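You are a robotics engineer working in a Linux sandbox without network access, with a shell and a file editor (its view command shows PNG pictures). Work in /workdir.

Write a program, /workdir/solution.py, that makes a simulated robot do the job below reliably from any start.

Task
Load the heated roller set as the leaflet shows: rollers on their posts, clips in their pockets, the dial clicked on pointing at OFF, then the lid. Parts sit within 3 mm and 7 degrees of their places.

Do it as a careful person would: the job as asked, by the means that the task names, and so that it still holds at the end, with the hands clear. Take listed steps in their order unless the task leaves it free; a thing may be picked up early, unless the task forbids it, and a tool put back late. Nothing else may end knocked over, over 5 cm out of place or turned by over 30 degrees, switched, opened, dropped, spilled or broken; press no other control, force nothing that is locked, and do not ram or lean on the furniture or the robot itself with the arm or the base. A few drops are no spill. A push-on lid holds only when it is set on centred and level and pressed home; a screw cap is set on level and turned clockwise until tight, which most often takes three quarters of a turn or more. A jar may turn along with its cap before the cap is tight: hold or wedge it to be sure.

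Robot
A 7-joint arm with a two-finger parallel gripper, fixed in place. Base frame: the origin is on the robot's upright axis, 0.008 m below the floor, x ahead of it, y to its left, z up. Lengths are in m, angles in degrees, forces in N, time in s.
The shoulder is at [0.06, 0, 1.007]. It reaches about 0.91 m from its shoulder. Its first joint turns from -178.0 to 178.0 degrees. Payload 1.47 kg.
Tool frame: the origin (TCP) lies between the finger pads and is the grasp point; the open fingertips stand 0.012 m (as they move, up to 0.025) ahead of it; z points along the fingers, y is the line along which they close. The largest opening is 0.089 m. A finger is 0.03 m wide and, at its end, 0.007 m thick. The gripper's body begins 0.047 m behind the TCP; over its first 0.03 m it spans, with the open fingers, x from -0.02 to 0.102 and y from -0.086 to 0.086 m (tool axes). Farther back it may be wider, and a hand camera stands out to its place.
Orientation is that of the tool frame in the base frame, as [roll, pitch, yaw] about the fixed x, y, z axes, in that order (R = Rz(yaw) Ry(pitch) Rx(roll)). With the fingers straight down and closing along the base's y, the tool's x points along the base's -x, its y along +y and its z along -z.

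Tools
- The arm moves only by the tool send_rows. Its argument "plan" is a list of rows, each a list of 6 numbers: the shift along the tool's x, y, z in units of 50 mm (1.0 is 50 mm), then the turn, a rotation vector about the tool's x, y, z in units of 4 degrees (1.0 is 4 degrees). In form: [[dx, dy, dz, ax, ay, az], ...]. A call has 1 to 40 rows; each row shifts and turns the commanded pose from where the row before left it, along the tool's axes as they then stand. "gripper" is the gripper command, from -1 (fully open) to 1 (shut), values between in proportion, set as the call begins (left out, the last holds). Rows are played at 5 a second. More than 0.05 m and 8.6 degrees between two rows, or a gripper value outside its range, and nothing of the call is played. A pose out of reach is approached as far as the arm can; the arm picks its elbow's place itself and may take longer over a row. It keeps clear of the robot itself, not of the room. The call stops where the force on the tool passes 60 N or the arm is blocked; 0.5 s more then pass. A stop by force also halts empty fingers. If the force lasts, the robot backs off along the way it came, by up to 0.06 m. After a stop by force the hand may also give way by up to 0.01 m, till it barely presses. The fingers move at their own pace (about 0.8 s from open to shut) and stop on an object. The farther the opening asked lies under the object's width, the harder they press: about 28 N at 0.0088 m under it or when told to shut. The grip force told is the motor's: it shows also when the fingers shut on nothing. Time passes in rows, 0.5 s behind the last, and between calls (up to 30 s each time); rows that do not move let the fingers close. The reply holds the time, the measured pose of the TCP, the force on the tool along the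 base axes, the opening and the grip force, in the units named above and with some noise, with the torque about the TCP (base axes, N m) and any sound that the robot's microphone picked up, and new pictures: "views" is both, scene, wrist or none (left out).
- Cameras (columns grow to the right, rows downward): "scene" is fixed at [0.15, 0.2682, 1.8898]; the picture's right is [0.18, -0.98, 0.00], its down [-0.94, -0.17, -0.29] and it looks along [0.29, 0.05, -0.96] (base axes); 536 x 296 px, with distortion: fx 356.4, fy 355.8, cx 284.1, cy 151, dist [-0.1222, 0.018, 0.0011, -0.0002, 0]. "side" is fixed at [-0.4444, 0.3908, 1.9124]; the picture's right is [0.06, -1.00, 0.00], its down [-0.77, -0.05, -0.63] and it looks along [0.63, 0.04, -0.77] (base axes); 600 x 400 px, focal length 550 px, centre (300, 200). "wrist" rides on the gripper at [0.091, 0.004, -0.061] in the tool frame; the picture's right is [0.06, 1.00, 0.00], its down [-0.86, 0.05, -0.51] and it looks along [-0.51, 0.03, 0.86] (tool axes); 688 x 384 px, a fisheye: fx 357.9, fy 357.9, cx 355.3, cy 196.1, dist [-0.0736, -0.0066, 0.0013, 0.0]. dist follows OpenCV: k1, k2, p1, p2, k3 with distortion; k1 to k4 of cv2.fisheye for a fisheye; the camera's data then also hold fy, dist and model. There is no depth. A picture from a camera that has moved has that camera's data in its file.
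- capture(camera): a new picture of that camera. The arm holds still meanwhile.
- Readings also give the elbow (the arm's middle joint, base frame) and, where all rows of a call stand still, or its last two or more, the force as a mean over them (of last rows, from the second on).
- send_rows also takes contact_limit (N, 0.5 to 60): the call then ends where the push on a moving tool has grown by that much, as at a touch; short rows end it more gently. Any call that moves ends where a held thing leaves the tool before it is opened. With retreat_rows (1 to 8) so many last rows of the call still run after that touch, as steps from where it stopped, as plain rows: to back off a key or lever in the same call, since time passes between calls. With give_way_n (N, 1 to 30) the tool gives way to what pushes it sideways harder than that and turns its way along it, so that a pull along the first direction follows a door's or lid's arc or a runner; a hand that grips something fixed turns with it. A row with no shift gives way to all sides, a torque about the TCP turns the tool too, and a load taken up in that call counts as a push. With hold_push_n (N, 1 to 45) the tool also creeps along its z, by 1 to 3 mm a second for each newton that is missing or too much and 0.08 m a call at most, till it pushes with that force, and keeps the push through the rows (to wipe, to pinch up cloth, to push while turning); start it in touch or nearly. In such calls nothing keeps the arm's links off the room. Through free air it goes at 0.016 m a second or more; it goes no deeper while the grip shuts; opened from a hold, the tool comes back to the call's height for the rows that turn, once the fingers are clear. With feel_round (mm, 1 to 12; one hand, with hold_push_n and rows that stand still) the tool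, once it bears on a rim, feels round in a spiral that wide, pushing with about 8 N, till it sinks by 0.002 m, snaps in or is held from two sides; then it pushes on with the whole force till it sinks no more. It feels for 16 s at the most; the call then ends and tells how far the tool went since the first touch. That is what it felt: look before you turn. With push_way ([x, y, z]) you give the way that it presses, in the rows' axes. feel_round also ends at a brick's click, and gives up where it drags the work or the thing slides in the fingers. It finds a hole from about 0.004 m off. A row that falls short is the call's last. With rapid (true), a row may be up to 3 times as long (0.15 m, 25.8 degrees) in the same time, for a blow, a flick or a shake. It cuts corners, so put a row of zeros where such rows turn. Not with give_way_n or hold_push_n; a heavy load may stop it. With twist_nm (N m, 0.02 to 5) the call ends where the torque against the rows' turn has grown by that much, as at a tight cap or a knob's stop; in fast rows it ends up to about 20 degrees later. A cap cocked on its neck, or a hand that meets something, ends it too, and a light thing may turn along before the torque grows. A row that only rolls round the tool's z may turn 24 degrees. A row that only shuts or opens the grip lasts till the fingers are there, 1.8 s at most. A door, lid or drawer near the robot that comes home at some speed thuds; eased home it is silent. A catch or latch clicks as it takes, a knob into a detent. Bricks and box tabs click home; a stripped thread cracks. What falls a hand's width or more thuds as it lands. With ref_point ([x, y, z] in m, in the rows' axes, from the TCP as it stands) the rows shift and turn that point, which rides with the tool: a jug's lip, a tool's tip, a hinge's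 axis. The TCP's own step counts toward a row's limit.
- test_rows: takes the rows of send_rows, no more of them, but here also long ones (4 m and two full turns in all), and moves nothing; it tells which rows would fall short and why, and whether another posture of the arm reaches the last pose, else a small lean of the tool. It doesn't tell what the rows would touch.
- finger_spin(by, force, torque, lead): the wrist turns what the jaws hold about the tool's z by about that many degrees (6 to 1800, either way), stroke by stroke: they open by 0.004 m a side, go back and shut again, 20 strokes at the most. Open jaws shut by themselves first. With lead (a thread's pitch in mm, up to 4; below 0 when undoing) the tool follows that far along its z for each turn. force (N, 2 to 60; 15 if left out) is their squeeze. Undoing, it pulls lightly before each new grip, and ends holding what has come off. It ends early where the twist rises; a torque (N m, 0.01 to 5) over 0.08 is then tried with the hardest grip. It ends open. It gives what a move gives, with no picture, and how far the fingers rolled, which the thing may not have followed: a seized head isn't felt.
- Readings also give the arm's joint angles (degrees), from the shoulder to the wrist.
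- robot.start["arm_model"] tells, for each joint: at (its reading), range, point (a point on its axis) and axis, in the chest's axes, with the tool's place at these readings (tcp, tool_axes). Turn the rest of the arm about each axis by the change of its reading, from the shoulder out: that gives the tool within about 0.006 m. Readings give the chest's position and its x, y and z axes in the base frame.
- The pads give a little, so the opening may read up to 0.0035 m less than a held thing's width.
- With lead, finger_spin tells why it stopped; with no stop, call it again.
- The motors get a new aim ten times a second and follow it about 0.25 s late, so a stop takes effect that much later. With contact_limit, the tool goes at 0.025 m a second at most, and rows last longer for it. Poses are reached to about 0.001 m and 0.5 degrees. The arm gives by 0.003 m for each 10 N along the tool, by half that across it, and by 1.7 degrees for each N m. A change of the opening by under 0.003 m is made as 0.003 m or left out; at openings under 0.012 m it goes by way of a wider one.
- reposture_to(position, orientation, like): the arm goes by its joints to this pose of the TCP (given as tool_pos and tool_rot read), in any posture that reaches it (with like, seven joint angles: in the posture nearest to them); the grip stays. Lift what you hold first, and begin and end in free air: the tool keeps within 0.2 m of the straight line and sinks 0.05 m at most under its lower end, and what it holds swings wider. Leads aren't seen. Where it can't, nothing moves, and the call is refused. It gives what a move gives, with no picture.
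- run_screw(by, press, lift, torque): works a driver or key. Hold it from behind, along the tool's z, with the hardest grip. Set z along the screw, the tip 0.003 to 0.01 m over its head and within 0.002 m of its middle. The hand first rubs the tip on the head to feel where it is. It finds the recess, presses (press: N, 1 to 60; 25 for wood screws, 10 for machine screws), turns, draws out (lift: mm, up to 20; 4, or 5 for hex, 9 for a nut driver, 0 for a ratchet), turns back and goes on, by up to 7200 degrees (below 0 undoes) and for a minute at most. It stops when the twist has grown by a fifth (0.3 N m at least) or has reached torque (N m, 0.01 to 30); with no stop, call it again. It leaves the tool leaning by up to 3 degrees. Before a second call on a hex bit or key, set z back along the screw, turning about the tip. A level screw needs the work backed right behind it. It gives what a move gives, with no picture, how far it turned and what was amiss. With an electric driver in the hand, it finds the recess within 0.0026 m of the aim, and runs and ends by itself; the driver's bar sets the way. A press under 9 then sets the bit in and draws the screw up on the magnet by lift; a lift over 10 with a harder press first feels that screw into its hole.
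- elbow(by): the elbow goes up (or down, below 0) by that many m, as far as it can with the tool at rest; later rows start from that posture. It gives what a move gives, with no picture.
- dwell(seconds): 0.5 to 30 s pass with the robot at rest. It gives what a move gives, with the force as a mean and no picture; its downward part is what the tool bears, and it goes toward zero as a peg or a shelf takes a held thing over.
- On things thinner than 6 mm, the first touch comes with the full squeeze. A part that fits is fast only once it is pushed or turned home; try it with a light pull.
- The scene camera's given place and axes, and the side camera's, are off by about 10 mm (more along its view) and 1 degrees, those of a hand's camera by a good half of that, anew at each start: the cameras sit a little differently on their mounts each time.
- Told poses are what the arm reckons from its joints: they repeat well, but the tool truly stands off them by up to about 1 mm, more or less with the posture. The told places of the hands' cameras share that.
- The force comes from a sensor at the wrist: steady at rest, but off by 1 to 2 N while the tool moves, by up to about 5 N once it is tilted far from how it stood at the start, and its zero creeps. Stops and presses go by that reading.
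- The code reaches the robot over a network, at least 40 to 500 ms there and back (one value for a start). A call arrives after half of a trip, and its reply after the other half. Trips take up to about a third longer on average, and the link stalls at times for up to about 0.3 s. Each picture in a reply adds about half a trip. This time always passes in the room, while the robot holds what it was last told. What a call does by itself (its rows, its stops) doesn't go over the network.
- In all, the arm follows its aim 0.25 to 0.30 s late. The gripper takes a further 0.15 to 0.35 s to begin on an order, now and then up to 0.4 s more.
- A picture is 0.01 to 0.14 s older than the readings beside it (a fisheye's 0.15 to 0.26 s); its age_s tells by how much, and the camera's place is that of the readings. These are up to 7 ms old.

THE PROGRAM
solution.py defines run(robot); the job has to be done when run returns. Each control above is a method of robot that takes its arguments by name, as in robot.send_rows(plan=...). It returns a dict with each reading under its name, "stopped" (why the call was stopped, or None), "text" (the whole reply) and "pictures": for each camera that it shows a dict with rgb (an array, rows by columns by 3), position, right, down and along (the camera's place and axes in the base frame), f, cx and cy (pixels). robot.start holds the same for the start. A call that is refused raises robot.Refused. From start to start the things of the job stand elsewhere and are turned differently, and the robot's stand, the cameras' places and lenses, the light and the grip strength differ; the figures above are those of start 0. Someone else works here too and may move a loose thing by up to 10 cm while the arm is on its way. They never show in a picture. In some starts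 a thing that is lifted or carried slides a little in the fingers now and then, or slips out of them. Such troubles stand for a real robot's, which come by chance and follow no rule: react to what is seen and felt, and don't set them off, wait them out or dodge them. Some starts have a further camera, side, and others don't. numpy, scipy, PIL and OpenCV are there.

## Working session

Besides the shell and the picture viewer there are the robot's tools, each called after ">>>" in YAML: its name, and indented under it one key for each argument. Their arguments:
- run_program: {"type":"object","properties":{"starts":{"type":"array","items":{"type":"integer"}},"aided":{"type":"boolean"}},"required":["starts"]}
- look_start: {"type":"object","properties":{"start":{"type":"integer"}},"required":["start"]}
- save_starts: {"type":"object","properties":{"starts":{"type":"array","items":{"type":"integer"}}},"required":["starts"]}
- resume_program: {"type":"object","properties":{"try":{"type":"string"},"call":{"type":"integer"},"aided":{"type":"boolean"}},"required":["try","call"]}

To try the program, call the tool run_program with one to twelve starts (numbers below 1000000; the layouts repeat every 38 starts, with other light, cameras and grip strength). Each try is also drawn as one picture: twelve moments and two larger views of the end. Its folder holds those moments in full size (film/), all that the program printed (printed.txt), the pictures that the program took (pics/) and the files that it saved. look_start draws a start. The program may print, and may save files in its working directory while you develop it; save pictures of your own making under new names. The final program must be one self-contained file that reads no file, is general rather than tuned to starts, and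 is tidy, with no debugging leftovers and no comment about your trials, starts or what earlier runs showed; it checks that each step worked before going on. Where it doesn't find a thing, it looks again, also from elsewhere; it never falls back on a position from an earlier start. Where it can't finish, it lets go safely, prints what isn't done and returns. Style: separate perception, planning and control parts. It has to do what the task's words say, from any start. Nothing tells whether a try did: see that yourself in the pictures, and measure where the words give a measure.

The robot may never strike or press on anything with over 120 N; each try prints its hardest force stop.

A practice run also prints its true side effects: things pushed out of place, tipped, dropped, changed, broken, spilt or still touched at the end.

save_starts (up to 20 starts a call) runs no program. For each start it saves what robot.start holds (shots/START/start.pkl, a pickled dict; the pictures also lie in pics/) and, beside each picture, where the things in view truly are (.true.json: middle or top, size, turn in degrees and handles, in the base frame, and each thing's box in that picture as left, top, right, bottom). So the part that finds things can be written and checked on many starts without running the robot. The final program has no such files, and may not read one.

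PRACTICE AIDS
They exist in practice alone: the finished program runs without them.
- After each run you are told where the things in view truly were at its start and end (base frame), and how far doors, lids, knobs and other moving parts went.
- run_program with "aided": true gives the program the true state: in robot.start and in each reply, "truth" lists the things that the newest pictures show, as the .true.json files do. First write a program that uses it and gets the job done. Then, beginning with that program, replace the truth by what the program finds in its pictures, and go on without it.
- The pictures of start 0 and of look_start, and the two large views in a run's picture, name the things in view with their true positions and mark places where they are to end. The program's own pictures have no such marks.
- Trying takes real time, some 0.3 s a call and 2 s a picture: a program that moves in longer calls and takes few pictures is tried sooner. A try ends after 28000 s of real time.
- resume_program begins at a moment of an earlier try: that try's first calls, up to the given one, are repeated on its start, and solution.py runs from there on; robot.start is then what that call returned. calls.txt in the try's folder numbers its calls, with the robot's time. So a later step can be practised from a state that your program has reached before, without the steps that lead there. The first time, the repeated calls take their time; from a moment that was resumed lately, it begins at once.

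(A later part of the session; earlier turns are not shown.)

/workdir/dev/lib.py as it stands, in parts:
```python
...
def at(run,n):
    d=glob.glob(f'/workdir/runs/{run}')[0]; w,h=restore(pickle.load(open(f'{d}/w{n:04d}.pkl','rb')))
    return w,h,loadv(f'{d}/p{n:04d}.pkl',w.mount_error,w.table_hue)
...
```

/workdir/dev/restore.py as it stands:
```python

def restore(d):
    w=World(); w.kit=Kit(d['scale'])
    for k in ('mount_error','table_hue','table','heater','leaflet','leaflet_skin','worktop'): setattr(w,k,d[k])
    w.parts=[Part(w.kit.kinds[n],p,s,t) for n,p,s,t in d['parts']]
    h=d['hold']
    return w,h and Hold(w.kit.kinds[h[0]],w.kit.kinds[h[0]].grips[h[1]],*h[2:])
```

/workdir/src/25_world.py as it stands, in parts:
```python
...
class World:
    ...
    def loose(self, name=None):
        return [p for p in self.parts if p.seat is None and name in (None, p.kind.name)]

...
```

```bash
cd /workdir && cat src/40_control.py src/50_job.py
```

```text
# ======================================================================================
# Control
# ======================================================================================

# Where a part is tried in turn (mm along and across its seat) when it bears on the rim.
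NUDGES = {"clip": [(0, 0), (1.2, 0), (-1.2, 0), (0, 0.9), (0, -0.9)],
          "lid": [(0, 0), (1.5, 0), (-1.5, 0), (0, 1.5), (0, -1.5)]}


class Arm:
    """Moves the tool along poses and keeps the newest readings."""

    def __init__(self, robot):
        self.robot, self.reading, self.sounds = robot, robot.start, []
        self.aim = self.pose
        self.camera = inverse(self.pose) @ camera_pose(robot.start["pictures"]["wrist"])

    @property
    def pose(self):
        rotation = Rotation.from_euler("xyz", self.reading["tool_rot"], degrees=True)
        return pose(rotation.as_matrix(), self.reading["tool_pos"])

    @property
    def force(self):
        return np.array(self.reading.get("mean force", self.reading["wrist_force"]), float)

    @property
    def gap(self):
        return self.reading["finger_gap"]

    @property
    def is_wound(self):
        """Whether the elbow has wandered far to one side."""
        return abs(self.reading["joint angles"][2]) > 55

    def picture(self):
        return self.robot.capture(camera="wrist")["pictures"]["wrist"]

    def send(self, poses, gap=None, **options):
        """Plays one row for each pose. Returns why it stopped early, or None."""
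        if gap is not None:
            options["gripper"] = float(np.clip(1 - 2 * gap / FULL_GAP, -1, 1))
        for first in range(0, len(poses), 40):
            rows = []
            for target in poses[first:first + 40]:
                step = inverse(self.aim) @ target
                rows.append([*(step[:3, 3] / 0.05), *(rotation_vector(step[:3, :3]) / 4)])
                self.aim = target
            try:
                self.reading = self.robot.send_rows(plan=np.round(rows, 6).tolist(), **options)
            except self.robot.Refused as refusal:
                self.aim = self.pose
                raise Setback(f"a move was refused: {refusal}") from refusal
            trace("miss", (self.pose[:3, 3] - self.aim[:3, 3]) / MM)
            self.sounds.append(str(self.reading.get("heard")))
            stopped = self.reading["stopped"]
            if not stopped and not is_near(self.aim, self.pose, 0.02 + MM * length(self.force), 4):
                stopped = "the tool fell short"
            if stopped:
                self.aim = self.pose
                if "left the tool" in stopped:
                    raise Setback("the part slipped out of the fingers")
                return stopped
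        return None

    def glide(self, target, pace, settle=0, **options):
        """Goes straight to a near pose with at most `pace` metres a row, then rests."""
        return self.send(interpolate(self.aim, target, pace) + [target] * settle, **options)

    def steer(self, target, pace, touch):
        """Goes from where the tool truly is to a near pose. Returns whether it met something."""
        self.aim = self.pose
        return bool(self.glide(target, pace, contact_limit=touch))

    def lift(self, height, pace):
        poses = interpolate(self.aim, shifted(self.aim, height * Z), pace)
        return self.send([within_reach(p) for p in poses + poses[-1:] * 2])

    def rise(self):
        """Goes straight up to the lookout height."""
        if self.aim[2, 3] < LOOKOUT - 0.01:
            self.lift(LOOKOUT - self.aim[2, 3], 0.03)

    def set_gap(self, gap):
        return self.send([self.aim] * 3, gap)

    def feel_round(self, width, push):
        down = self.aim[:3, :3].T @ -Z
        self.send([self.aim] * 2, feel_round=width, hold_push_n=push, push_way=down.tolist())
        self.aim = self.pose

    def unwind(self, angle):
        """Rises and goes by the joints to a lookout, so that the elbow ends straight up."""
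        self.rise()
        for target in (station(angle, 0.44), station(bearing(self.aim[:3, 3]), 0.42)):
            angles = Rotation.from_matrix(target[:3, :3]).as_euler("xyz", degrees=True)
            with contextlib.suppress(self.robot.Refused):
                self.reading = self.robot.reposture_to(
                    position=target[:3, 3].tolist(), orientation=angles.tolist(),
                    like=posture(target)[0].tolist())
                self.aim = self.pose
                return


class Handler:
    """Takes parts, carries them and puts them down, by sight and by touch."""

    def __init__(self, arm, world):
        self.arm, self.world = arm, world
        self.hold, self.shunned = None, []

    @property
    def held(self):
        return self.hold and self.hold.part(self.arm.pose)

    def look(self):
        return self.world.view(self.arm.picture(), self.arm.pose, self.arm.gap)

    def travel(self, target, gap=None):
        """Goes over all things to above a pose, and from there down to it, ready to stop."""
        arm, target = self.arm, within_reach(target)
        route = Planner(self.world).route(arm.aim, target, max(arm.gap, gap or 0.0), self.hold)
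        arrives = is_near(route[-1], target, 0.001, 1)
        stopped = arm.send(route + [target] * 2 * arrives, gap)
        if not stopped and not arrives:
            stopped = arm.glide(target, 0.005, settle=2, contact_limit=5)
        if stopped:
            raise Setback(f"a move stopped: {stopped}")

    def pick_up(self, part, hold):
        """Takes a last look from just above the part, then closes the fingers around it.
        Leaves it where it is if that look calls for another grasp."""
        arm, world, name = self.arm, self.world, part.kind.name
        planned, was_sure = hold.tool(part.pose), part.seen_from == 0
        self.travel(hold.standoff(part.pose), hold.pick_gap)
        part.seen_from = 1.0
        if part not in world.notice(self.look()) and not (was_sure and part in world.parts):
            world.refute(part)
            raise Setback(f"the {name} part does not lie as it seemed to")
        tool = hold.tool(part.pose)
        if (not is_near(tool, planned, 0.012, 12) or posture(tool)[1] > SPAN_LIMIT + 0.004
                or Planner(world, part.kind, part).clearance(tool, hold.pick_gap) < 0.0005):
            return
        world.forget(part)
        self.shunned.append(tool)
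        arm.aim = arm.pose
        arm.glide(within_reach(hold.standoff(part.pose)), 0.01)
        if arm.glide(tool, 0.005, contact_limit=4) and not is_near(arm.pose, tool, 0.002, 3):
            raise Setback(f"the fingers met something on their way down to the {name} part")
        arm.set_gap(0.0)
        if not self.fits(hold):
            raise Setback(f"the fingers did not close on the {name} part")
        inside = inverse(arm.pose) @ part.pose
        hold.inside = shifted(hold.inside, (inside[:3, 3] - hold.inside[:3, 3]) * (1, 0, 1))
        self.shunned.pop()
        self.hold = hold

    def fits(self, hold):
        return abs(self.arm.gap - hold.grip.width + 0.001) < 0.0035

    def regroup(self):
        """After a setback: keeps what is still in the fingers, or else opens them, and rises."""
        arm, hold = self.arm, self.hold
        self.hold = None
        if hold:
            arm.set_gap(0.0)
        if hold and arm.gap > 0.003:
            self.hold = hold
            hold.seat_tries *= self.fits(hold)
        elif arm.reading["grasp_force"] > 3:
            arm.set_gap(arm.gap + 0.008)
        arm.rise()

    def check_hold(self, view):
        """Measures how the part sits in the fingers now."""
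        seen = self.world.fit_held(view, self.held)
        if seen is not None:
            self.hold.inside = inverse(view.tool) @ seen

    def let_go(self):
        hold, self.hold = self.hold, None
        self.arm.set_gap(max(hold.release_gap, self.arm.gap + 0.004))
        self.arm.lift(0.045, 0.01)

    def deliver(self):
        """Takes the held part to a seat or, if it cannot go there as it is held, to the table."""
        hold, planner = self.hold, Planner(self.world, self.hold.kind)
        goal = planner.seat_for(hold) if hold.seat_tries > 0 else None
        hold.seat_tries -= 1
        if goal:
            self.put_in(goal)
        else:
            self.set_down()

    def set_down(self):
        """Stands or lays the held part on a free place of the table."""
        arm, world, hold, planner = self.arm, self.world, self.hold, Planner(self.world)
        spots = planner.free_spots(hold.kind, self.held.middle)
        goal = planner.stopover_for(hold, spots)
        if not goal:
            raise Setback(f"no place was found to set the {hold.kind.name} part down")
        self.travel(hold.tool(shifted(goal.place, 0.03 * Z)))
        self.check_hold(self.look())
        if not arm.glide(hold.tool(shifted(goal.place, 0.003 * Z)), 0.004, contact_limit=4):
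            arm.glide(hold.tool(shifted(goal.place, -0.015 * Z)), 0.001, contact_limit=3)
        self.let_go()
        part = Part(hold.kind, goal.place)
        world.parts.append(part)
        if part not in world.notice(self.look()):
            world.forget(part)
            raise Setback(f"the {hold.kind.name} part did not stay as it was set down")

    def sight_seat(self, view, kind, seat):
        """A pose in the heater's frame, in the base frame as this picture shows it."""
        fitted = self.world.follow_heater(view, apply(seat, kind.mouth * Z), self.held)
        if fitted is None:
            raise Setback("the heater is no longer where it was")
        place = self.world.heater @ seat
        place[2, 3] = (fitted @ seat)[2, 3]
        return place

    def line_up(self, goal):
        """Brings the held part over a seat, first above all rollers, then close to the seat.
        Returns the goal, which may be another by then, and its pose as last seen."""
        world, hold, kind = self.world, self.hold, self.hold.kind
        high = ROLLER_HEIGHT * world.kit.mm + 0.009
        low = kind.mouth + 0.018 if kind.name in ("clip", "dial") else high
        level = high
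        for _ in range(5):
            hover = hold.tool(shifted(world.heater @ goal.place, level * Z))
            self.travel(hover)
            if not self.fits(hold):
                raise Setback(f"the {kind.name} part has shifted in the fingers")
            view = self.look()
            self.check_hold(view)
            place = self.sight_seat(view, kind, goal.place)
            if is_near(hover, hold.tool(shifted(place, level * Z)), 0.006, 5):
                if level == low:
                    return goal, place
                level = low
            else:
                goal, level = Planner(world, kind).seat_for(hold), high
                if not goal:
                    break
        raise Setback(f"the {kind.name} part cannot be lined up with a seat as it is held")

    def lower_into(self, place):
        """Lowers the held part into its seat, feeling for it if it bears on the rim."""
        arm, hold, kind = self.arm, self.hold, self.hold.kind
        touch, entered = 6 if kind.is_round else 3, kind.mouth - 0.0035

        def height():
            return arm.pose[2, 3] - hold.tool(place)[2, 3]

        def steer(level, pace, aside=(0, 0)):
            offset = pose(position=(aside[0] * MM, aside[1] * MM, level))
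            return arm.steer(hold.tool(place @ offset), pace, touch)

        for above in (0.009, 0.006, 0.003):
            if steer(kind.mouth + above, 0.004):
                break
        if height() > kind.mouth + 0.0045:
            return False
        for aside in NUDGES.get(kind.name, [(0, 0)]):
            if any(aside):
                arm.glide(shifted(arm.aim, 0.003 * Z), 0.003)
                steer(kind.mouth + 0.002, 0.004, aside)
            steer(max(kind.mouth - 0.006, 0.0005), 0.0012, aside)
            trace("mouth", inverse(place)[:3, :3] @ (self.held.pose[:3, 3] - place[:3, 3] - kind.mouth * Z) / MM, arm.force, aside)
            if height() < entered:
                break
        if height() > entered and kind.is_round:
            arm.feel_round(4, 6)
            trace("felt", (self.held.pose[:3, 3] - place[:3, 3]) / MM, arm.reading["text"][-300:].replace("\n", " "))
        if 0.002 < height() < kind.mouth - 0.002:
            arm.glide(shifted(arm.aim, (0.001 - height()) * Z), 0.004, contact_limit=touch + 1)
        trace("down", height() / MM, arm.force)
        return height() < min(entered, 0.03)

    def put_in(self, goal):
        """Carries the held part to its seat, sets it in, lets go and checks how it sits."""
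        world, kind = self.world, self.hold.kind
        self.arm.sounds.clear()
        for _ in range(2):
            goal, place = self.line_up(goal)
            if self.lower_into(place):
                self.let_go()
                world.parts.append(Part(kind, world.heater @ goal.place, seat=goal.seat))
                self.check_seated(world.parts[-1])
                return
        raise Setback(f"the {kind.name} part did not go into its seat")

    def check_seated(self, part):
        if not self.world.confirm_seated(self.look(), [part]):
            self.world.forget(part)
            raise Setback(f"the {part.kind.name} part does not show in its seat")

    def press_home(self, dial):
        """Presses on the dial with the shut fingers, harder step by step, until it clicks."""
        arm, tool = self.arm, Planner(self.world, part=dial).press_pose(dial)
        self.travel(shifted(tool, 0.02 * Z), 0.0)
        rest = arm.force
        arm.steer(shifted(tool, -0.004 * Z), 0.0015, 4)
        if abs(arm.pose[2, 3] - tool[2, 3]) > 0.003:
            raise Setback("the fingers did not find the top of the dial")
        touching = arm.aim
        for _ in range(16):
            load = arm.force - rest
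            if self.heard_click() or load[2] > 52:
                break
            arm.glide(shifted(arm.aim, load * (0.15, 0.15, 0) * MM - 0.0025 * Z), 0.003, settle=2)
        trace("pressed", self.heard_click(), load)
        arm.glide(touching, 0.004)
        arm.glide(shifted(touching, 0.012 * Z), 0.004)
        arm.glide(shifted(touching, 0.03 * Z), 0.01, settle=4, gap=0.035)
        self.check_seated(dial)

    def heard_click(self):
        return any("snap" in sound or "click" in sound for sound in self.arm.sounds)


# ======================================================================================
# The job
# ======================================================================================

# Lookouts over the table: degrees from the heater's bearing, and distance from the shoulder.
NEAR_STATIONS = ((38, 0.44), (30, 0.64), (0, 0.6), (-36, 0.62), (-30, 0.42))
FAR_STATIONS = ((0, 0.36), (15, 0.52), (55, 0.62), (62, 0.4), (85, 0.5), (-16, 0.52), (-58, 0.6),
                (-60, 0.4), (-85, 0.5))


class Scout:
    """Takes the hand's camera to where it can see, and gives the pictures to the world."""

    def __init__(self, handler):
        self.handler, self.arm, self.world = handler, handler.arm, handler.world

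    def look_from_above(self, tool):
        """Rises, moves where nothing can be in the way, and takes a picture."""
        self.arm.rise()
        if self.arm.glide(tool, 0.04, settle=2, gap=None if self.handler.hold else FULL_GAP):
            raise Setback("the arm did not get to its lookout")
        return self.handler.look()

    def tour(self, middle, stations):
        for angle, distance in stations:
            yield self.look_from_above(station(middle + angle, distance))

    def close_views(self, spot):
        for tool in Planner(self.world).vantages(self.arm.camera, spot):
            self.handler.travel(tool, FULL_GAP)
            yield self.handler.look()

    def sight_heater(self, scene, views):
        """Looks along the table, first where the scene camera points, until the heater shows."""
        world = self.world
        first = bearing(apply(scene, Z * (world.table - scene[2, 3]) / scene[2, 2]))
        self.arm.unwind(first)
        for view in self.tour(first, ((0, 0.44),) + NEAR_STATIONS + FAR_STATIONS):
            views.append(view)
            fit = find_heater(view, world.kit, world.table)
            if fit.support > 0.6:
                world.table_hue = view.table_hue
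                return fit
        raise Setback("the heater was not found")

    def survey(self, scene):
        """Finds and measures the heater, then the table, the leaflet and the parts."""
        world, views = self.world, []
        fits = [self.sight_heater(scene, views)]
        deck = np.append(fits[0].pose[:2, 3], world.table + DECK * MM)
        views += self.tour(bearing(deck), NEAR_STATIONS)
        for yaw, lean in ((-100, 25), (-35, 0), (35, 25), (100, 0)):
            tool = facing(self.arm.camera, deck, bearing(deck) + yaw, lean, 0.35)
            tool[2, 3] = LOOKOUT - 0.045
            views.append(self.look_from_above(within_reach(tool)))
            fits.append(find_heater(views[-1], world.kit, world.table))
        world.measure(fits, views)
        further = self.tour(bearing(deck), FAR_STATIONS)
        while not world.chart(views):
            views.append(next(further, None))
            if views[-1] is None:
                raise Setback("the leaflet was not found")
        for view in views:
            world.notice(view)

    def sight_heater_again(self):
        """Finds the heater anew from above, and checks on the parts around it."""
        world = self.world
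        for offset in (0, 12, -12):
            view = self.look_from_above(station_over(apply(turned_about(SHOULDER, turn(Z, offset)), world.deck)))
            if world.follow_heater(view, DECK * world.kit.mm * Z, self.handler.held) is not None:
                return
        raise Setback("the heater was not found again")

    def inspect(self, spot, half):
        """Looks at a place from several sides to tell which parts are there and how they lie."""
        views = list(self.close_views(spot))
        if len(views) > 1:
            self.world.locate(views, spot, half)

    def search(self, near):
        """Looks for the missing parts around a point, then on the heater and all over the table."""
        world, middle = self.world, bearing(self.world.deck)
        near = np.append(near[:2], world.table + (0.07 if length((near - world.deck)[:2]) < 0.15 else 0.02))
        leads, done = [(0.0, near, 0.13)], []
        for views in ((), map(self.look_from_above, [station_over(near)]),
                      self.tour(middle, NEAR_STATIONS), self.tour(middle, FAR_STATIONS)):
            world.hints = []
            for view in views if world.missing() else ():
                world.notice(view)
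                if not world.missing():
                    return
            leads += [(length(hint - near), hint, 0.07) for hint in world.hints]
            for _ in range(3):
                leads = [lead for lead in leads if all(length(lead[1] - spot) > 0.045 for spot in done)]
                if leads and world.missing():
                    _, spot, half = min(leads, key=lambda lead: lead[0])
                    done.append(spot)
                    self.inspect(spot, half)
            halves = apply(world.heater, box((-75, 75), (0,), (DECK + 20,)) * world.kit.mm)
            leads += [(length(spot - near) - 0.05, spot, 0.13) for spot in halves]

    def verify(self):
        """Checks that the parts that could have been knocked out of their seats are still there."""
        world = self.world
        unsure = [part for part in world.seated if part.kind.name not in ROLLER_RADII]
        for view in self.close_views(np.mean([part.middle for part in unsure], axis=0)):
            confirmed = world.confirm_seated(view, unsure)
            unsure = [part for part in unsure if part not in confirmed]
            if not unsure:
                return
        world.forget(*unsure)
        raise Setback(f"a {unsure[0].kind.name} part does not show in its seat", unsure[0].middle)


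class Job:
    """Works through the leaflet's steps, and looks again after each setback."""

    MOST_STEPS, MOST_SETBACKS_IN_A_ROW = 130, 8

    def __init__(self, robot):
        self.scene = camera_pose(robot.start["pictures"]["scene"])
        self.arm, self.world = Arm(robot), World()
        self.handler = Handler(self.arm, self.world)
        self.scout = Scout(self.handler)
        self.surveyed = self.verified = self.clicked = False
        self.presses, self.trouble = 0, None

    def due(self):
        return next((name for name in ORDER if self.world.free_seats(name)), None)

    def recover(self):
        self.handler.regroup()
        self.scout.sight_heater_again()
        if not self.handler.hold:
            self.scout.search(self.trouble)
        self.trouble, self.verified = None, False

    def take(self, name):
        if self.arm.is_wound:
            self.arm.unwind(bearing(self.arm.aim[:3, 3]))
        part, hold = next_pick(self.world, name, self.handler.shunned)
        if part:
            self.handler.pick_up(part, hold)
            return
        places = [part.middle for part in self.world.loose(name)] + [self.world.deck]
        self.world.refute(*self.world.loose(name))
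        raise Setback(f"no {name} part was found that the hand can take", places[0])

    def step(self):
        """Does the one thing that is due next."""
        name = self.due()
        if not self.surveyed:
            self.scout.survey(self.scene)
            self.surveyed, self.trouble = True, None
            trace("survey", self.world)
            if self.world.missing():
                raise Setback("some parts have not shown yet", self.world.deck)
        elif self.trouble is not None:
            self.recover()
        elif self.handler.hold:
            self.handler.deliver()
        elif name in ("dial", "lid") and not self.verified:
            self.scout.verify()
            self.verified = True
        elif name == "lid" and not self.clicked and self.presses < 3:
            self.presses += 1
            try:
                self.handler.press_home(next(p for p in self.world.seated if p.kind.name == "dial"))
            finally:
                self.clicked = self.handler.heard_click()
        else:
            self.take(name)

    def work(self):
        most_seated = setbacks = 0
        for _ in range(self.MOST_STEPS):
            try:
                self.step()
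            except Setback as setback:
                print(f"Setback: {setback}")
                if self.trouble is None:
                    self.trouble = self.arm.pose[:3, 3] if setback.place is None else setback.place
                setbacks += 1
            if len(self.world.seated) > most_seated:
                most_seated, setbacks = len(self.world.seated), 0
            if not self.due() or setbacks >= self.MOST_SETBACKS_IN_A_ROW:
                return

    def finish(self):
        """Sets down what is still held, takes the hand clear and reports."""
        for _ in range(2):
            with contextlib.suppress(Setback):
                self.handler.regroup()
                if self.handler.hold:
                    self.handler.set_down()
        undone = [f"{len(self.world.free_seats(name))} x {name}" for name in ORDER
                  if self.world.free_seats(name)]
        undone += ["the dial's click"] * (not self.clicked)
        print("Not done: " + ", ".join(undone) if undone else "Done: the set is loaded and closed.")


def run(robot):
    job = Job(robot)
    job.work()
    job.finish()
```

```bash
cd /workdir && cat dev/lib.py dev/ed.py tmp/l.sh tmp/f.py mk.sh mkres.sh && cat dev/hook.py
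```

```text
import glob,pickle,json,time,sys,os
os.environ['OPENBLAS_NUM_THREADS']='1'
for _f in sorted(glob.glob('/workdir/src/*.py')): exec(compile(open(_f).read(),_f,'exec'))
np.set_printoptions(precision=3,suppress=True,linewidth=200)
def tool_of(r): return pose(Rotation.from_euler('xyz',r['tool_rot'],degrees=True).as_matrix(),r['tool_pos'])
def loadv(f,mount=np.eye(4),hue=None):
    r,c=pickle.load(open(f,'rb')); return View(c['pictures']['wrist'],tool_of(r),r['finger_gap'],mount,hue)
def truth(s): return json.load(open(f'/workdir/shots/{s%38}/pics/000_scene.true.json'))['things']
def draw(view,fits,sc=2,crop=None):
    im=cv2.resize(view.rgb.astype(np.uint8),None,fx=sc,fy=sc,interpolation=cv2.INTER_CUBIC)
    for f in fits:
        if f.probes is None: continue
        p=f.probes; o,r=p.edges()
        for q,oo,rr in zip(p.pixels,o,r):
            cv2.circle(im,tuple(((q+.5)*sc-.5).round().astype(int)),1 if sc>1.5 else 0,(0,255,0) if rr>.2 and abs(oo)<1.3 else (255,0,255),-1)
        cv2.putText(im,f'{f.support:.2f}',tuple((p.pixels.max(0)*sc).astype(int)),0,.45,(255,255,0))
    if crop is not None:
        c=(np.array(crop[0])*sc).astype(int); h=crop[1]; im=np.pad(im,((h,h),(h,h),(0,0))); c=np.clip(c,0,[int(688*sc),int(384*sc)]); im=im[c[1]:c[1]+2*h,c[0]:c[0]+2*h]
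    return im
def show(ims,cols=2,out='/workdir/tmp/a.png'):
    ims=[np.dstack([np.uint8(i*255)]*3) if i.ndim==2 else np.uint8(i) for i in ims]
    while len(ims)%cols: ims.append(np.zeros_like(ims[0]))
    cv2.imwrite(out,np.vstack([np.hstack(ims[i:i+cols]) for i in range(0,len(ims),cols)])[...,::-1])
CAL=pickle.load(open('/workdir/tmp/cal.pkl','rb'))
def cv(f):
    s=int(f.split('start')[1].split('/')[0]); return loadv(f,CAL[s][0],CAL[s][3])
def tri(obs):
    r=least_squares(lambda x:np.concatenate([v.project(x)-p for v,p in obs]),obs[0][0].on_level(obs[0][1],.8)); return r.x,np.abs(r.fun).max()
def tune(groups,basis,free=(0,1,5),reach=4,scale=1):
    "groups: list of (shape,place,scale,[views or (view,blockers)]); basis(p_mm,outward,paint,is_mark)->dict name:(n,3) displacement"
    rows=[];rhs=[];w=[];gi=[]
    for g,(shape,place,sc,views) in enumerate(groups):
        for v in views:
            v,b=v if isinstance(v,tuple) else (v,None)
            P=Probes([v],shape,place,b,2000)
            if len(P.points)<12: continue
            P.scan(reach); o,r=P.edges()
            B=basis(P.own_points/sc/MM,P.paints,P.is_mark)
            J=[((v.project(apply(place,P.own_points+d*sc*1e-4))-P.pixels)*P.normals).sum(1)*10 for d in B.values()]
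            K=np.zeros((len(groups)*len(free),len(o)))
            for i,k in enumerate(free): K[g*len(free)+i]=P.shifts(place@small_motion(np.eye(6)[k]*.1)@inverse(place))*10
            rows.append(np.vstack([J,K]).T); rhs.append(o); w.append(r)
    A=np.vstack(rows); b=np.concatenate(rhs); w=np.concatenate(w); x=np.zeros(A.shape[1])
    for sp in (3,2,1,1,.6,.6,.6):
        W=w/(1+((b-A@x)/sp)**2); N=A.T@(A*W[:,None])+1e-2*np.eye(len(x)); x=np.linalg.solve(N,A.T@(W*b))
    sd=np.sqrt(np.diag(np.linalg.inv(N)))
    print(' '.join(f'{k}={a:.2f}({s:.2f})' for k,a,s in zip(B,x,sd)),'med',round(np.median(abs(b)[w>.3]),2),round(np.median(abs(b-A@x)[w>.3]),2))
def trace(*a): pass

exec(open('/workdir/dev/restore.py').read())
def at(run,n):
    d=glob.glob(f'/workdir/runs/{run}')[0]; w,h=restore(pickle.load(open(f'{d}/w{n:04d}.pkl','rb')))
    return w,h,loadv(f'{d}/p{n:04d}.pkl',w.mount_error,w.table_hue)
def sub(f,a,b):
    f=glob.glob(f'/workdir/src/{f}*')[0]; s=open(f).read(); assert s.count(a)==1,(f,s.count(a),a); open(f,'w').write(s.replace(a,b))

def state(run,n):
    d=glob.glob(f'/workdir/runs/{run}')[0]; D=pickle.load(open(f'{d}/s{n:04d}.pkl','rb')); return (*restore(D),D)
def plan_view(w,c,half=.3,tools=(),size=600):
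    im=np.full((size,size,3),255,np.uint8); f=lambda p:((np.asarray(p)[...,:2]-c[:2])*(1,-1)/half*size/2+size/2).round().astype(np.int32)
    cv2.polylines(im,[f(w.worktop)],True,(0,160,0))
    col=dict(large=(200,180,0),medium=(0,100,255),small=(255,80,160),clip=(120,120,120),dial=(0,0,0),lid=(0,120,120))
    for b in w.fixed_bodies(): cv2.polylines(im,[cv2.convexHull(f(b))],True,(0,0,0))
    for p in w.parts:
        for b in p.bodies: cv2.polylines(im,[cv2.convexHull(f(b))],True,col[p.kind.name],2)
    for r in (.6,.7,.8): cv2.circle(im,tuple(map(int,f(SHOULDER))),int(r/half*size/2),(220,220,220))
    for t,g in tools:
        for b in hand_pieces(g): cv2.polylines(im,[cv2.convexHull(f(apply(t,b)))],True,(255,0,0))
    return im
import glob
def sub(f,a,b):
    f=glob.glob(f'/workdir/src/{f}*')[0]; s=open(f).read(); assert s.count(a)==1,(f,s.count(a),a); open(f,'w').write(s.replace(a,b))
def between(f,a,b,new):
    f=glob.glob(f'/workdir/src/{f}*')[0]; s=open(f).read(); assert s.count(a)==1,(f,s.count(a),a); i=s.index(a); j=s.index(b,i+len(a)) if b else len(s); open(f,'w').write(s[:i]+new+s[j:])
# compact log: l.sh run
grep -v '^   ' /workdir/runs/$1/log.txt | grep -E 'choose|Setback|slid|felt|pressed|left the tool|REFUSED|Error|survey|Not done|Done|inspect|locate|(held|seated|heater|pick) #[0-9]* s=0.[0-7]|^ down ([3-9]\.|[1-9][0-9]\.)' | cut -c1-${2:-150}
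# usage: f.py cols scale run:call[:tags] ...   draws stored fits on stored pictures
import sys,glob,pickle,numpy as np,cv2
cols,sc=int(sys.argv[1]),float(sys.argv[2]); ims=[]
crop=None
for a in sys.argv[3:]:
    if a.startswith('crop='): crop=[int(x) for x in a[5:].split(',')]; continue
    p=a.split(':'); d=glob.glob(f'/workdir/runs/{p[0]}')[0]; n=int(p[1])
    r,c=pickle.load(open(f'{d}/p{n:04d}.pkl','rb'))
    im=cv2.resize(np.asarray(list(c['pictures'].values())[0]['rgb'],np.uint8),None,fx=sc,fy=sc,interpolation=cv2.INTER_CUBIC)
    txt=a
    for f in sorted(glob.glob(f'{d}/f{n:04d}_*.pkl')):
        tag=f.split('_')[-1][:-4]
        if len(p)>2 and tag not in p[2].split(','): continue
        P,g,s,px,o,q=pickle.load(open(f,'rb')); txt+=f' {tag}={s:.2f}'
        for u,oo,rr in zip(px,o,q): cv2.circle(im,tuple(((u+.5)*sc-.5).round().astype(int)),1 if sc>1.6 else 0,(0,255,0) if rr>.2 and abs(oo)<1.5 else (255,0,255),-1)
    if crop: im=np.ascontiguousarray(im[int(crop[1]*sc):int(crop[3]*sc),int(crop[0]*sc):int(crop[2]*sc)])
    cv2.putText(im,txt,(3,12),0,.42,(255,255,0)); ims.append(im)
while len(ims)%cols: ims.append(np.zeros_like(ims[0]))
cv2.imwrite('/workdir/tmp/a.png',np.vstack([np.hstack(ims[i:i+cols]) for i in range(0,len(ims),cols)])[...,::-1])
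cd /workdir && cat src/*.py "$@" dev/hook.py > solution.py && python -m py_compile solution.py
# usage: sh mkres.sh runs/X/sNNNN.pkl [extra.py]
cd /workdir && python - "$1" <<'E'
import sys
open('tmp/resume.py','w').write(open('dev/restore.py').read()+f"""
import pickle
_D=pickle.loads({open(sys.argv[1],'rb').read()!r})
_init=Job.__init__
def _init2(self,robot):
    robot.start=dict(robot.dwell(seconds=.5)); robot.start['pictures']=robot.capture(camera='wrist')['pictures']; robot.start['pictures']['scene']=robot.start['pictures']['wrist']
    _init(self,robot); w,self.handler.hold=restore(_D); self.world.__dict__.update(w.__dict__); self.surveyed=True; self.__dict__.update(_D.get('job',{{}}))
Job.__init__=_init2
""")
E
sh mk.sh tmp/resume.py $2

# ---- development recorder (not part of the final program) ----
import pickle as _pk, sys as _sys, time as _time, traceback as _tb
class _Rec:
    def __init__(s, robot):
        s._r=robot; s.start=robot.start; s.Refused=robot.Refused; s.n=0; s.last=robot.start
    def __getattr__(s,name):
        f=getattr(s._r,name)
        def call(**kw):
            s.n+=1
            if s.n>900: raise SystemError('dev call cap')
            try: r=f(**kw)
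            except s.Refused as e:
                print(f'  #{s.n} {name} REFUSED {e}'); raise
            if 'tool_pos' in r:
                s.last=r
                o={k:(round(v,2) if isinstance(v,float) else v) for k,v in kw.items() if k not in('plan','position','orientation','like','push_way')}
                extra={k:v for k,v in r.items() if k not in ('stopped','text','time','tool_pos','tool_rot','wrist_force','mean force','torque','finger_gap','grasp_force','joint angles','elbow','chest position','chest axes','pictures','truth',"joints allow a turn about the tool's z of")}
                print(f"  #{s.n} t={r['time']} {name[:4]}{len(kw.get('plan',[]))} {o or ''} p={r['tool_pos']} r={r['tool_rot']} F={r.get('mean force',r['wrist_force'])} gap={r['finger_gap']} g={r['grasp_force']} q={[round(x) for x in r['joint angles']]} {(r['stopped'] or '')[:70]} {({k:v for k,v in extra.items() if not k.startswith('stopped in')}) or ''}")
            elif name=='test_rows':
                if 'every row' not in r['text']: print(f'  #{s.n} test',r['text'][:200])
            if r.get('pictures'):
                print(f'  #{s.n} picture',list(r['pictures']))
                _pk.dump(({k:v for k,v in s.last.items() if k!='pictures'},r),open(f'p{s.n:04d}.pkl','wb'))
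            return r
        return call
_run=run
def run(robot):
    global _REC
    out=_sys.stdout; _sys.stdout=open('log.txt','w',buffering=1); t=_time.process_time()
    np.set_printoptions(precision=4,suppress=True,linewidth=200)
    _REC=_Rec(robot)
    try: _run(_REC)
    except Exception:
        _tb.print_exc(file=_sys.stdout); raise
    finally:
        _sys.stdout.close(); _sys.stdout=out
        print(''.join([l[:160] for l in open('log.txt') if not l.startswith(' ')][-12:]),'cpu',round(_time.process_time()-t))
def trace(tag,*a):
    r=lambda x:np.round(x,2)
    if tag=='survey':
        w=a[0]; print('survey',w.heater[:3,3],round(heading(w.heater[:3,0]),1),round(w.kit.scale,4),len(w.parts),w.missing())
        _pk.dump((w.mount_error,w.heater,w.kit.scale,w.table_hue,w.worktop,w.leaflet),open('cal.pkl','wb'))
        for p in w.parts: print(' part',p.kind.name,p.middle,round(radius(p.middle),2),p.upright)
    elif a and isinstance(a[0],View):
        v,f,g=a; d=v.tool[:3,:3].T@(f.pose[:3,3]-g[:3,3])/MM; e=v.tool[:3,:3].T@rotation_vector(f.pose[:3,:3]@g[:3,:3].T)
        print(f' {tag} #{_REC.n} s={f.support:.2f} d={r(d)} e={r(e)}')
        if f.probes is not None:
            o,q=f.probes.edges(); _pk.dump((f.pose,g,f.support,f.probes.pixels,o,q),open(f'f{_REC.n:04d}_{tag}.pkl','wb'))
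    else: print(('   ' if tag=='miss' else ' ')+tag,*[r(x) if isinstance(x,(float,np.ndarray)) else x for x in a])

def _state(h):
    w=h.world; d=h.hold
    return dict(camera=h.arm.camera,mount_error=w.mount_error,table_hue=w.table_hue,scale=w.kit.scale,table=w.table,heater=w.heater,leaflet=w.leaflet,leaflet_skin=w.leaflet_skin,worktop=w.worktop,
      parts=[(p.kind.name,p.pose,p.seen_from,p.seat) for p in w.parts],hold=d and (d.kind.name,[g is d.grip for g in d.kind.grips].index(True),d.inside,d.play,d.seat_tries),aim=h.arm.aim)
_look=Handler.look
def _look2(self):
    v=_look(self); _pk.dump(_state(self),open(f'w{_REC.n:04d}.pkl','wb')); return v
Handler.look=_look2
_step=Job.step
def _step2(self):
    _pk.dump(dict(_state(self.handler),job=dict(verified=self.verified,clicked=self.clicked,trouble=self.trouble)),open(f's{_REC.n:04d}.pkl','wb'))
    print(f' step s{_REC.n:04d} cpu={_time.process_time():.0f}',self.due()); return _step(self)
Job.step=_step2
_inspect=Scout.inspect
def _inspect2(self,spot,half):
    print(' inspect',spot,half); return _inspect(self,spot,half)
Scout.inspect=_inspect2
```

```bash
cd /workdir && sh tmp/l.sh 020_start123 170 | grep -v seated | awk '/slipped/{f=1} f' | head -90
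```

```text
Setback: the part slipped out of the fingers
 inspect [0.1308 0.3883 0.752 ] 0.13
 locate large [0.14 0.39 0.75] [-0.01  1.    0.  ] 1.05
 locate medium [0.2  0.5  0.75] [-0.  1. -0.] 1.02
 choose large 0.01 [0.12 0.31 0.76] True
 choose large 6.09 [0.14 0.39 0.75] False
 choose large 6.02 [0.18 0.38 0.75] False
  #114 t=244.4 send11  p=[0.1888, 0.4028, 0.8844] r=[-179.9, 0.1, 70.6] F=[0.6, 0.1, 0.1] gap=0.0 g=22.5 q=[40, -3, 32, 134, 2, 48, 0] stopped in row 7: the held thing le
Setback: the part slipped out of the fingers
 inspect [0.1888 0.4028 0.752 ] 0.13
 locate large [0.13 0.4  0.75] [ 0.01  1.   -0.  ] 1.06
 choose large 6.03 [0.13 0.4  0.75] False
  #134 t=296.1 send13  p=[0.1888, 0.4004, 0.8905] r=[-179.9, -0.1, 69.2] F=[0.2, -0.1, 0.4] gap=0.0 g=19.9 q=[48, -4, 24, 134, 2, 49, 1] stopped in row 12: the held thing
Setback: the part slipped out of the fingers
 inspect [0.1888 0.4004 0.752 ] 0.13
 locate large [0.24 0.51 0.75] [-0.01  1.   -0.  ] 1.04
 locate clip [0.29 0.51 0.89] [-0.24  0.91 -0.35] 0.34
 inspect [0.3449 0.2621 0.7955] 0.13
 locate small [0.29 0.14 0.81] [-0.11  0.56 -0.82] 0.28
 inspect [0.4014 0.3949 0.7955] 0.13
 locate small [0.38 0.43 0.8 ] [-0.02  0.52 -0.85] 0.41
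 inspect [0.1238 0.5758 0.752 ] 0.07
 locate medium [0.12 0.58 0.75] [-0.  1. -0.] 1.03
 locate small [0.   0.   0.03] [0. 0. 1.] 0.0
 choose large 8.31 [0.24 0.51 0.75] False
 choose large 7.74 [0.24 0.51 0.75] False
 slid #191 s=0.87 d=[-1.13  0.27 -0.69] e=[ 0.  -1.6 -0. ]
 choose large 6.13 [0.18 0.38 0.75] False
 choose large 6.13 [0.18 0.38 0.75] False
 choose large 6.14 [0.18 0.38 0.75] False
 choose large 6.13 [0.18 0.38 0.75] False
 choose large 6.13 [0.18 0.38 0.75] False
 choose large 6.13 [0.18 0.38 0.75] False
 choose large 6.13 [0.18 0.38 0.75] False
 choose large 6.14 [0.18 0.38 0.75] False
 choose large 6.13 [0.18 0.38 0.75] False
 choose large 6.13 [0.18 0.38 0.75] False
 choose large 6.13 [0.18 0.38 0.75] False
 choose large 6.13 [0.18 0.38 0.75] False
 choose large 6.13 [0.18 0.38 0.75] False
 choose large 6.13 [0.18 0.38 0.75] False
 choose large 6.13 [0.18 0.38 0.75] False
  #399 t=906.7 send11  p=[0.1742, 0.3604, 0.8386] r=[179.9, -0.1, 70.6] F=[0.1, 1.0, -0.2] gap=0.0 g=21.9 q=[37, -6, 36, 146, 6, 39, -2] stopped in row 5: the held thing 
Setback: the part slipped out of the fingers
 inspect [0.1742 0.3604 0.752 ] 0.13
 locate large [0.18 0.37 0.75] [-0.01  1.   -0.  ] 1.03
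 choose large 6.21 [0.18 0.37 0.75] False
  #419 t=958.1 send11  p=[0.167, 0.3521, 0.874] r=[180.0, -0.1, 65.8] F=[0.4, 0.9, -0.4] gap=0.0 g=21.0 q=[44, -13, 29, 146, 9, 46, 0] stopped in row 7: the held thing le
Setback: the part slipped out of the fingers
 inspect [0.167  0.3521 0.752 ] 0.13
 locate large [0.16 0.34 0.75] [-0.02  1.   -0.  ] 1.03
 choose large 6.32 [0.16 0.34 0.75] False
  #442 t=1016.0 send19 {'contact_limit': 5} p=[0.1737, 0.361, 0.8359] r=[180.0, 0.1, 71.3] F=[0.6, 1.1, 0.5] gap=0.0 g=20.7 q=[68, -4, 5, 146, 1, 38, 1] stopped in row 9:
Setback: the part slipped out of the fingers
 inspect [0.1737 0.361  0.752 ] 0.13
 locate large [0.18 0.38 0.75] [-0.  1.  0.] 1.06
 choose large 6.16 [0.18 0.38 0.75] False
 choose large 6.14 [0.18 0.38 0.75] False
 choose large 6.14 [0.18 0.38 0.75] False
 choose large 6.14 [0.18 0.38 0.75] False
 choose large 6.13 [0.18 0.38 0.75] False
 choose large 6.14 [0.18 0.38 0.75] False
 choose large 6.13 [0.18 0.38 0.75] False
 choose large 6.14 [0.18 0.38 0.75] False
 choose large 6.14 [0.18 0.38 0.75] False
 choose large 6.14 [0.18 0.38 0.75] False
 choose large 6.14 [0.18 0.38 0.75] False
 choose large 6.14 [0.18 0.38 0.75] False
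 held #620 s=0.52 d=[ 3.03 -1.39  3.52] e=[ 0.   -1.22 -0.  ]
 slid #620 s=0.87 d=[-2.14  0.31 27.61] e=[ -0.   -18.39   0.  ]
 pick #625 s=0.00 d=[0. 0. 0.] e=[0. 0. 0.]
Setback: the large part did not stay as it was set down
 inspect [0.1706 0.354  0.752 ] 0.13
 locate large [0.16 0.39 0.75] [-0.04  1.   -0.  ] 1.05
 choose large 6.13 [0.16 0.39 0.75] False
 choose large 6.12 [0.19 0.38 0.75] False
 choose large 6.11 [0.18 0.38 0.75] False
 choose large 6.12 [0.19 0.38 0.75] False
 choose large 6.12 [0.18 0.38 0.75] False
 choose large 6.12 [0.18 0.38 0.75] False
 choose large 6.12 [0.18 0.38 0.75] False
 choose large 6.12 [0.17 0.38 0.75] False
 choose large 6.12 [0.18 0.38 0.75] False
 choose large 6.11 [0.18 0.38 0.75] False
 choose large 6.11 [0.18 0.38 0.75] False
 choose large 6.11 [0.18 0.38 0.75] False
 choose large 6.12 [0.18 0.38 0.75] False
 choose large 6.12 [0.18 0.38 0.75] False
 choose large 6.11 [0.18 0.38 0.75] False
 choose large 6.11 [0.18 0.38 0.75] False
```

```bash
cd /workdir && grep -v '^   ' runs/020_start120/log.txt | awk '/slipped/{f=1} f' | grep -v -E 'seated|send|heater #' | cut -c1-150 | head -70
```

```text
Setback: the part slipped out of the fingers
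 step s0228 cpu=29 small
  #233 picture ['wrist']
 inspect [0.6192 0.1487 0.7601] 0.13
  #235 picture ['wrist']
  #237 picture ['wrist']
  #239 picture ['wrist']
  #241 picture ['wrist']
 locate small [0.51 0.07 0.86] [ 0.07  0.87 -0.49] 0.4
  #244 picture ['wrist']
 inspect [0.5938 0.2916 0.8016] 0.13
  #246 picture ['wrist']
  #248 picture ['wrist']
  #250 picture ['wrist']
  #252 picture ['wrist']
 locate small [0.47 0.18 0.88] [-0.    0.51 -0.86] 0.31
 inspect [0.5094 0.4029 0.8016] 0.13
  #254 picture ['wrist']
  #256 picture ['wrist']
  #258 picture ['wrist']
  #260 picture ['wrist']
 locate small [0.53 0.28 0.89] [-0.   0.8 -0.6] 0.24
  #263 picture ['wrist']
  #265 picture ['wrist']
  #267 picture ['wrist']
  #269 picture ['wrist']
  #271 picture ['wrist']
 inspect [0.5839 0.1194 0.7601] 0.07
  #273 picture ['wrist']
  #275 picture ['wrist']
  #277 picture ['wrist']
  #279 picture ['wrist']
 locate small [0.52 0.06 0.86] [ 0.04  0.04 -1.  ] 0.25
  #282 picture ['wrist']
  #284 picture ['wrist']
  #286 picture ['wrist']
  #288 picture ['wrist']
  #290 picture ['wrist']
  #292 picture ['wrist']
  #294 picture ['wrist']
  #296 picture ['wrist']
  #298 picture ['wrist']
 step s0298 cpu=39 small
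  #299 t=573.9 repo0  p=[0.3445, -0.3354, 1.1199] r=[179.8, -21.0, -49.7] F=[0.4, 0.4, 0.3] gap=0.0888 g=0.2 q=[-51, -24, 1, 122, 0, 60, 0]  
Setback: no small part was found that the hand can take
 step s0299 cpu=39 small
  #301 picture ['wrist']
 inspect [0.5516 0.3473 0.8101] 0.13
  #303 picture ['wrist']
  #305 picture ['wrist']
  #307 picture ['wrist']
  #309 picture ['wrist']
 locate small [0.44 0.22 0.89] [ 0.11  0.86 -0.5 ] 0.32
  #312 picture ['wrist']
 inspect [0.5097 0.4029 0.8016] 0.13
  #314 picture ['wrist']
  #316 picture ['wrist']
  #318 picture ['wrist']
  #320 picture ['wrist']
 locate small [0.54 0.28 0.9 ] [-0.07  0.84 -0.54] 0.28
 inspect [0.5941 0.2916 0.8016] 0.13
  #322 picture ['wrist']
  #324 picture ['wrist']
  #326 picture ['wrist']
  #328 picture ['wrist']
 locate small [0.47 0.18 0.88] [-0.09  0.5  -0.86] 0.29
 inspect [0.5818 0.1276 0.7601] 0.07
  #331 picture ['wrist']
  #333 picture ['wrist']
  #335 picture ['wrist']
```

```bash
cd /workdir && for r in runs/0{12,18,20}_*; do echo $r $(grep -c 'left the tool\|the held thing' $r/log.txt) $(grep -c ' slid ' $r/log.txt) $(grep -c choose $r/log.txt); done; ls runs/020_start120 | grep -v pkl; cat runs/020_start120/printed.txt | tail -5 | cut -c1-200
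```

```text
runs/012_start38 0 0 52
runs/012_start39 4 0 46
runs/012_start40 8 1 48
runs/012_start51 2 3 12
runs/018_start100 0 0 18
runs/018_start111 0 1 19
runs/018_start77 0 1 20
runs/018_start78 0 0 19
runs/018_start80 0 1 19
runs/018_start89 0 0 18
runs/020_start0 0 0 18
runs/020_start117 0 8 20
runs/020_start119 1 1 19
runs/020_start120 1 7 18
runs/020_start121 0 0 8
runs/020_start122 0 0 20
runs/020_start123 6 2 57
runs/020_start124 0 0 20
runs/020_start125 0 0 15
runs/020_start13 0 0 18
runs/020_start39 1 0 22
runs/020_start51 1 0 57
calls.txt
film
film.png
log.txt
pics
printed.txt
solution.py
Setback: the small part did not go into its seat
Setback: the small part did not go into its seat
Setback: the small part did not go into its seat
Not done: 1 x small, 4 x clip, 1 x dial, 1 x lid, the dial's click
 cpu 62
```

```bash
cd /workdir && python tmp/f.py 2 1 020_start120:233 020_start120:235 020_start120:237 020_start120:241 020_start120:275 020_start120:279; python - <<'E'
exec(open('dev/lib.py').read())
for n in (233,241,244,279):
    w,h,v=at('020_start120',n)
    print(n,[(p.kind.name,p.middle,round(p.seen_from,2)) for p in w.loose()])
E
```

```text
233 [('clip', array([0.386, 0.568, 0.757]), np.float64(0.2)), ('clip', array([0.218, 0.529, 0.757]), np.float64(0.15)), ('dial', array([0.293, 0.722, 0.747]), np.float64(0.28)), ('clip', array([0.293, 0.582, 0.757]), np.float64(0.27)), ('clip', array([0.246, 0.671, 0.757]), np.float64(0.3)), ('lid', array([0.769, 0.014, 0.786]), np.float64(0.44))]
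241 [('clip', array([0.386, 0.568, 0.757]), np.float64(0.2)), ('clip', array([0.218, 0.529, 0.757]), np.float64(0.15)), ('dial', array([0.293, 0.722, 0.747]), np.float64(0.28)), ('clip', array([0.293, 0.582, 0.757]), np.float64(0.27)), ('clip', array([0.246, 0.671, 0.757]), np.float64(0.3)), ('lid', array([0.769, 0.014, 0.786]), np.float64(0.44))]
244 [('clip', array([0.386, 0.568, 0.757]), np.float64(0.2)), ('clip', array([0.218, 0.529, 0.757]), np.float64(0.15)), ('dial', array([0.293, 0.722, 0.747]), np.float64(0.28)), ('clip', array([0.293, 0.582, 0.757]), np.float64(0.27)), ('clip', array([0.246, 0.671, 0.757]), np.float64(0.3)), ('lid', array([0.769, 0.015, 0.786]), np.float64(0.28))]
279 [('clip', array([0.386, 0.568, 0.757]), np.float64(0.2)), ('clip', array([0.218, 0.529, 0.757]), np.float64(0.15)), ('dial', array([0.293, 0.722, 0.747]), np.float64(0.28)), ('clip', array([0.293, 0.582, 0.757]), np.float64(0.27)), ('clip', array([0.246, 0.671, 0.757]), np.float64(0.3)), ('lid', array([0.769, 0.015, 0.786]), np.float64(0.28))]
```

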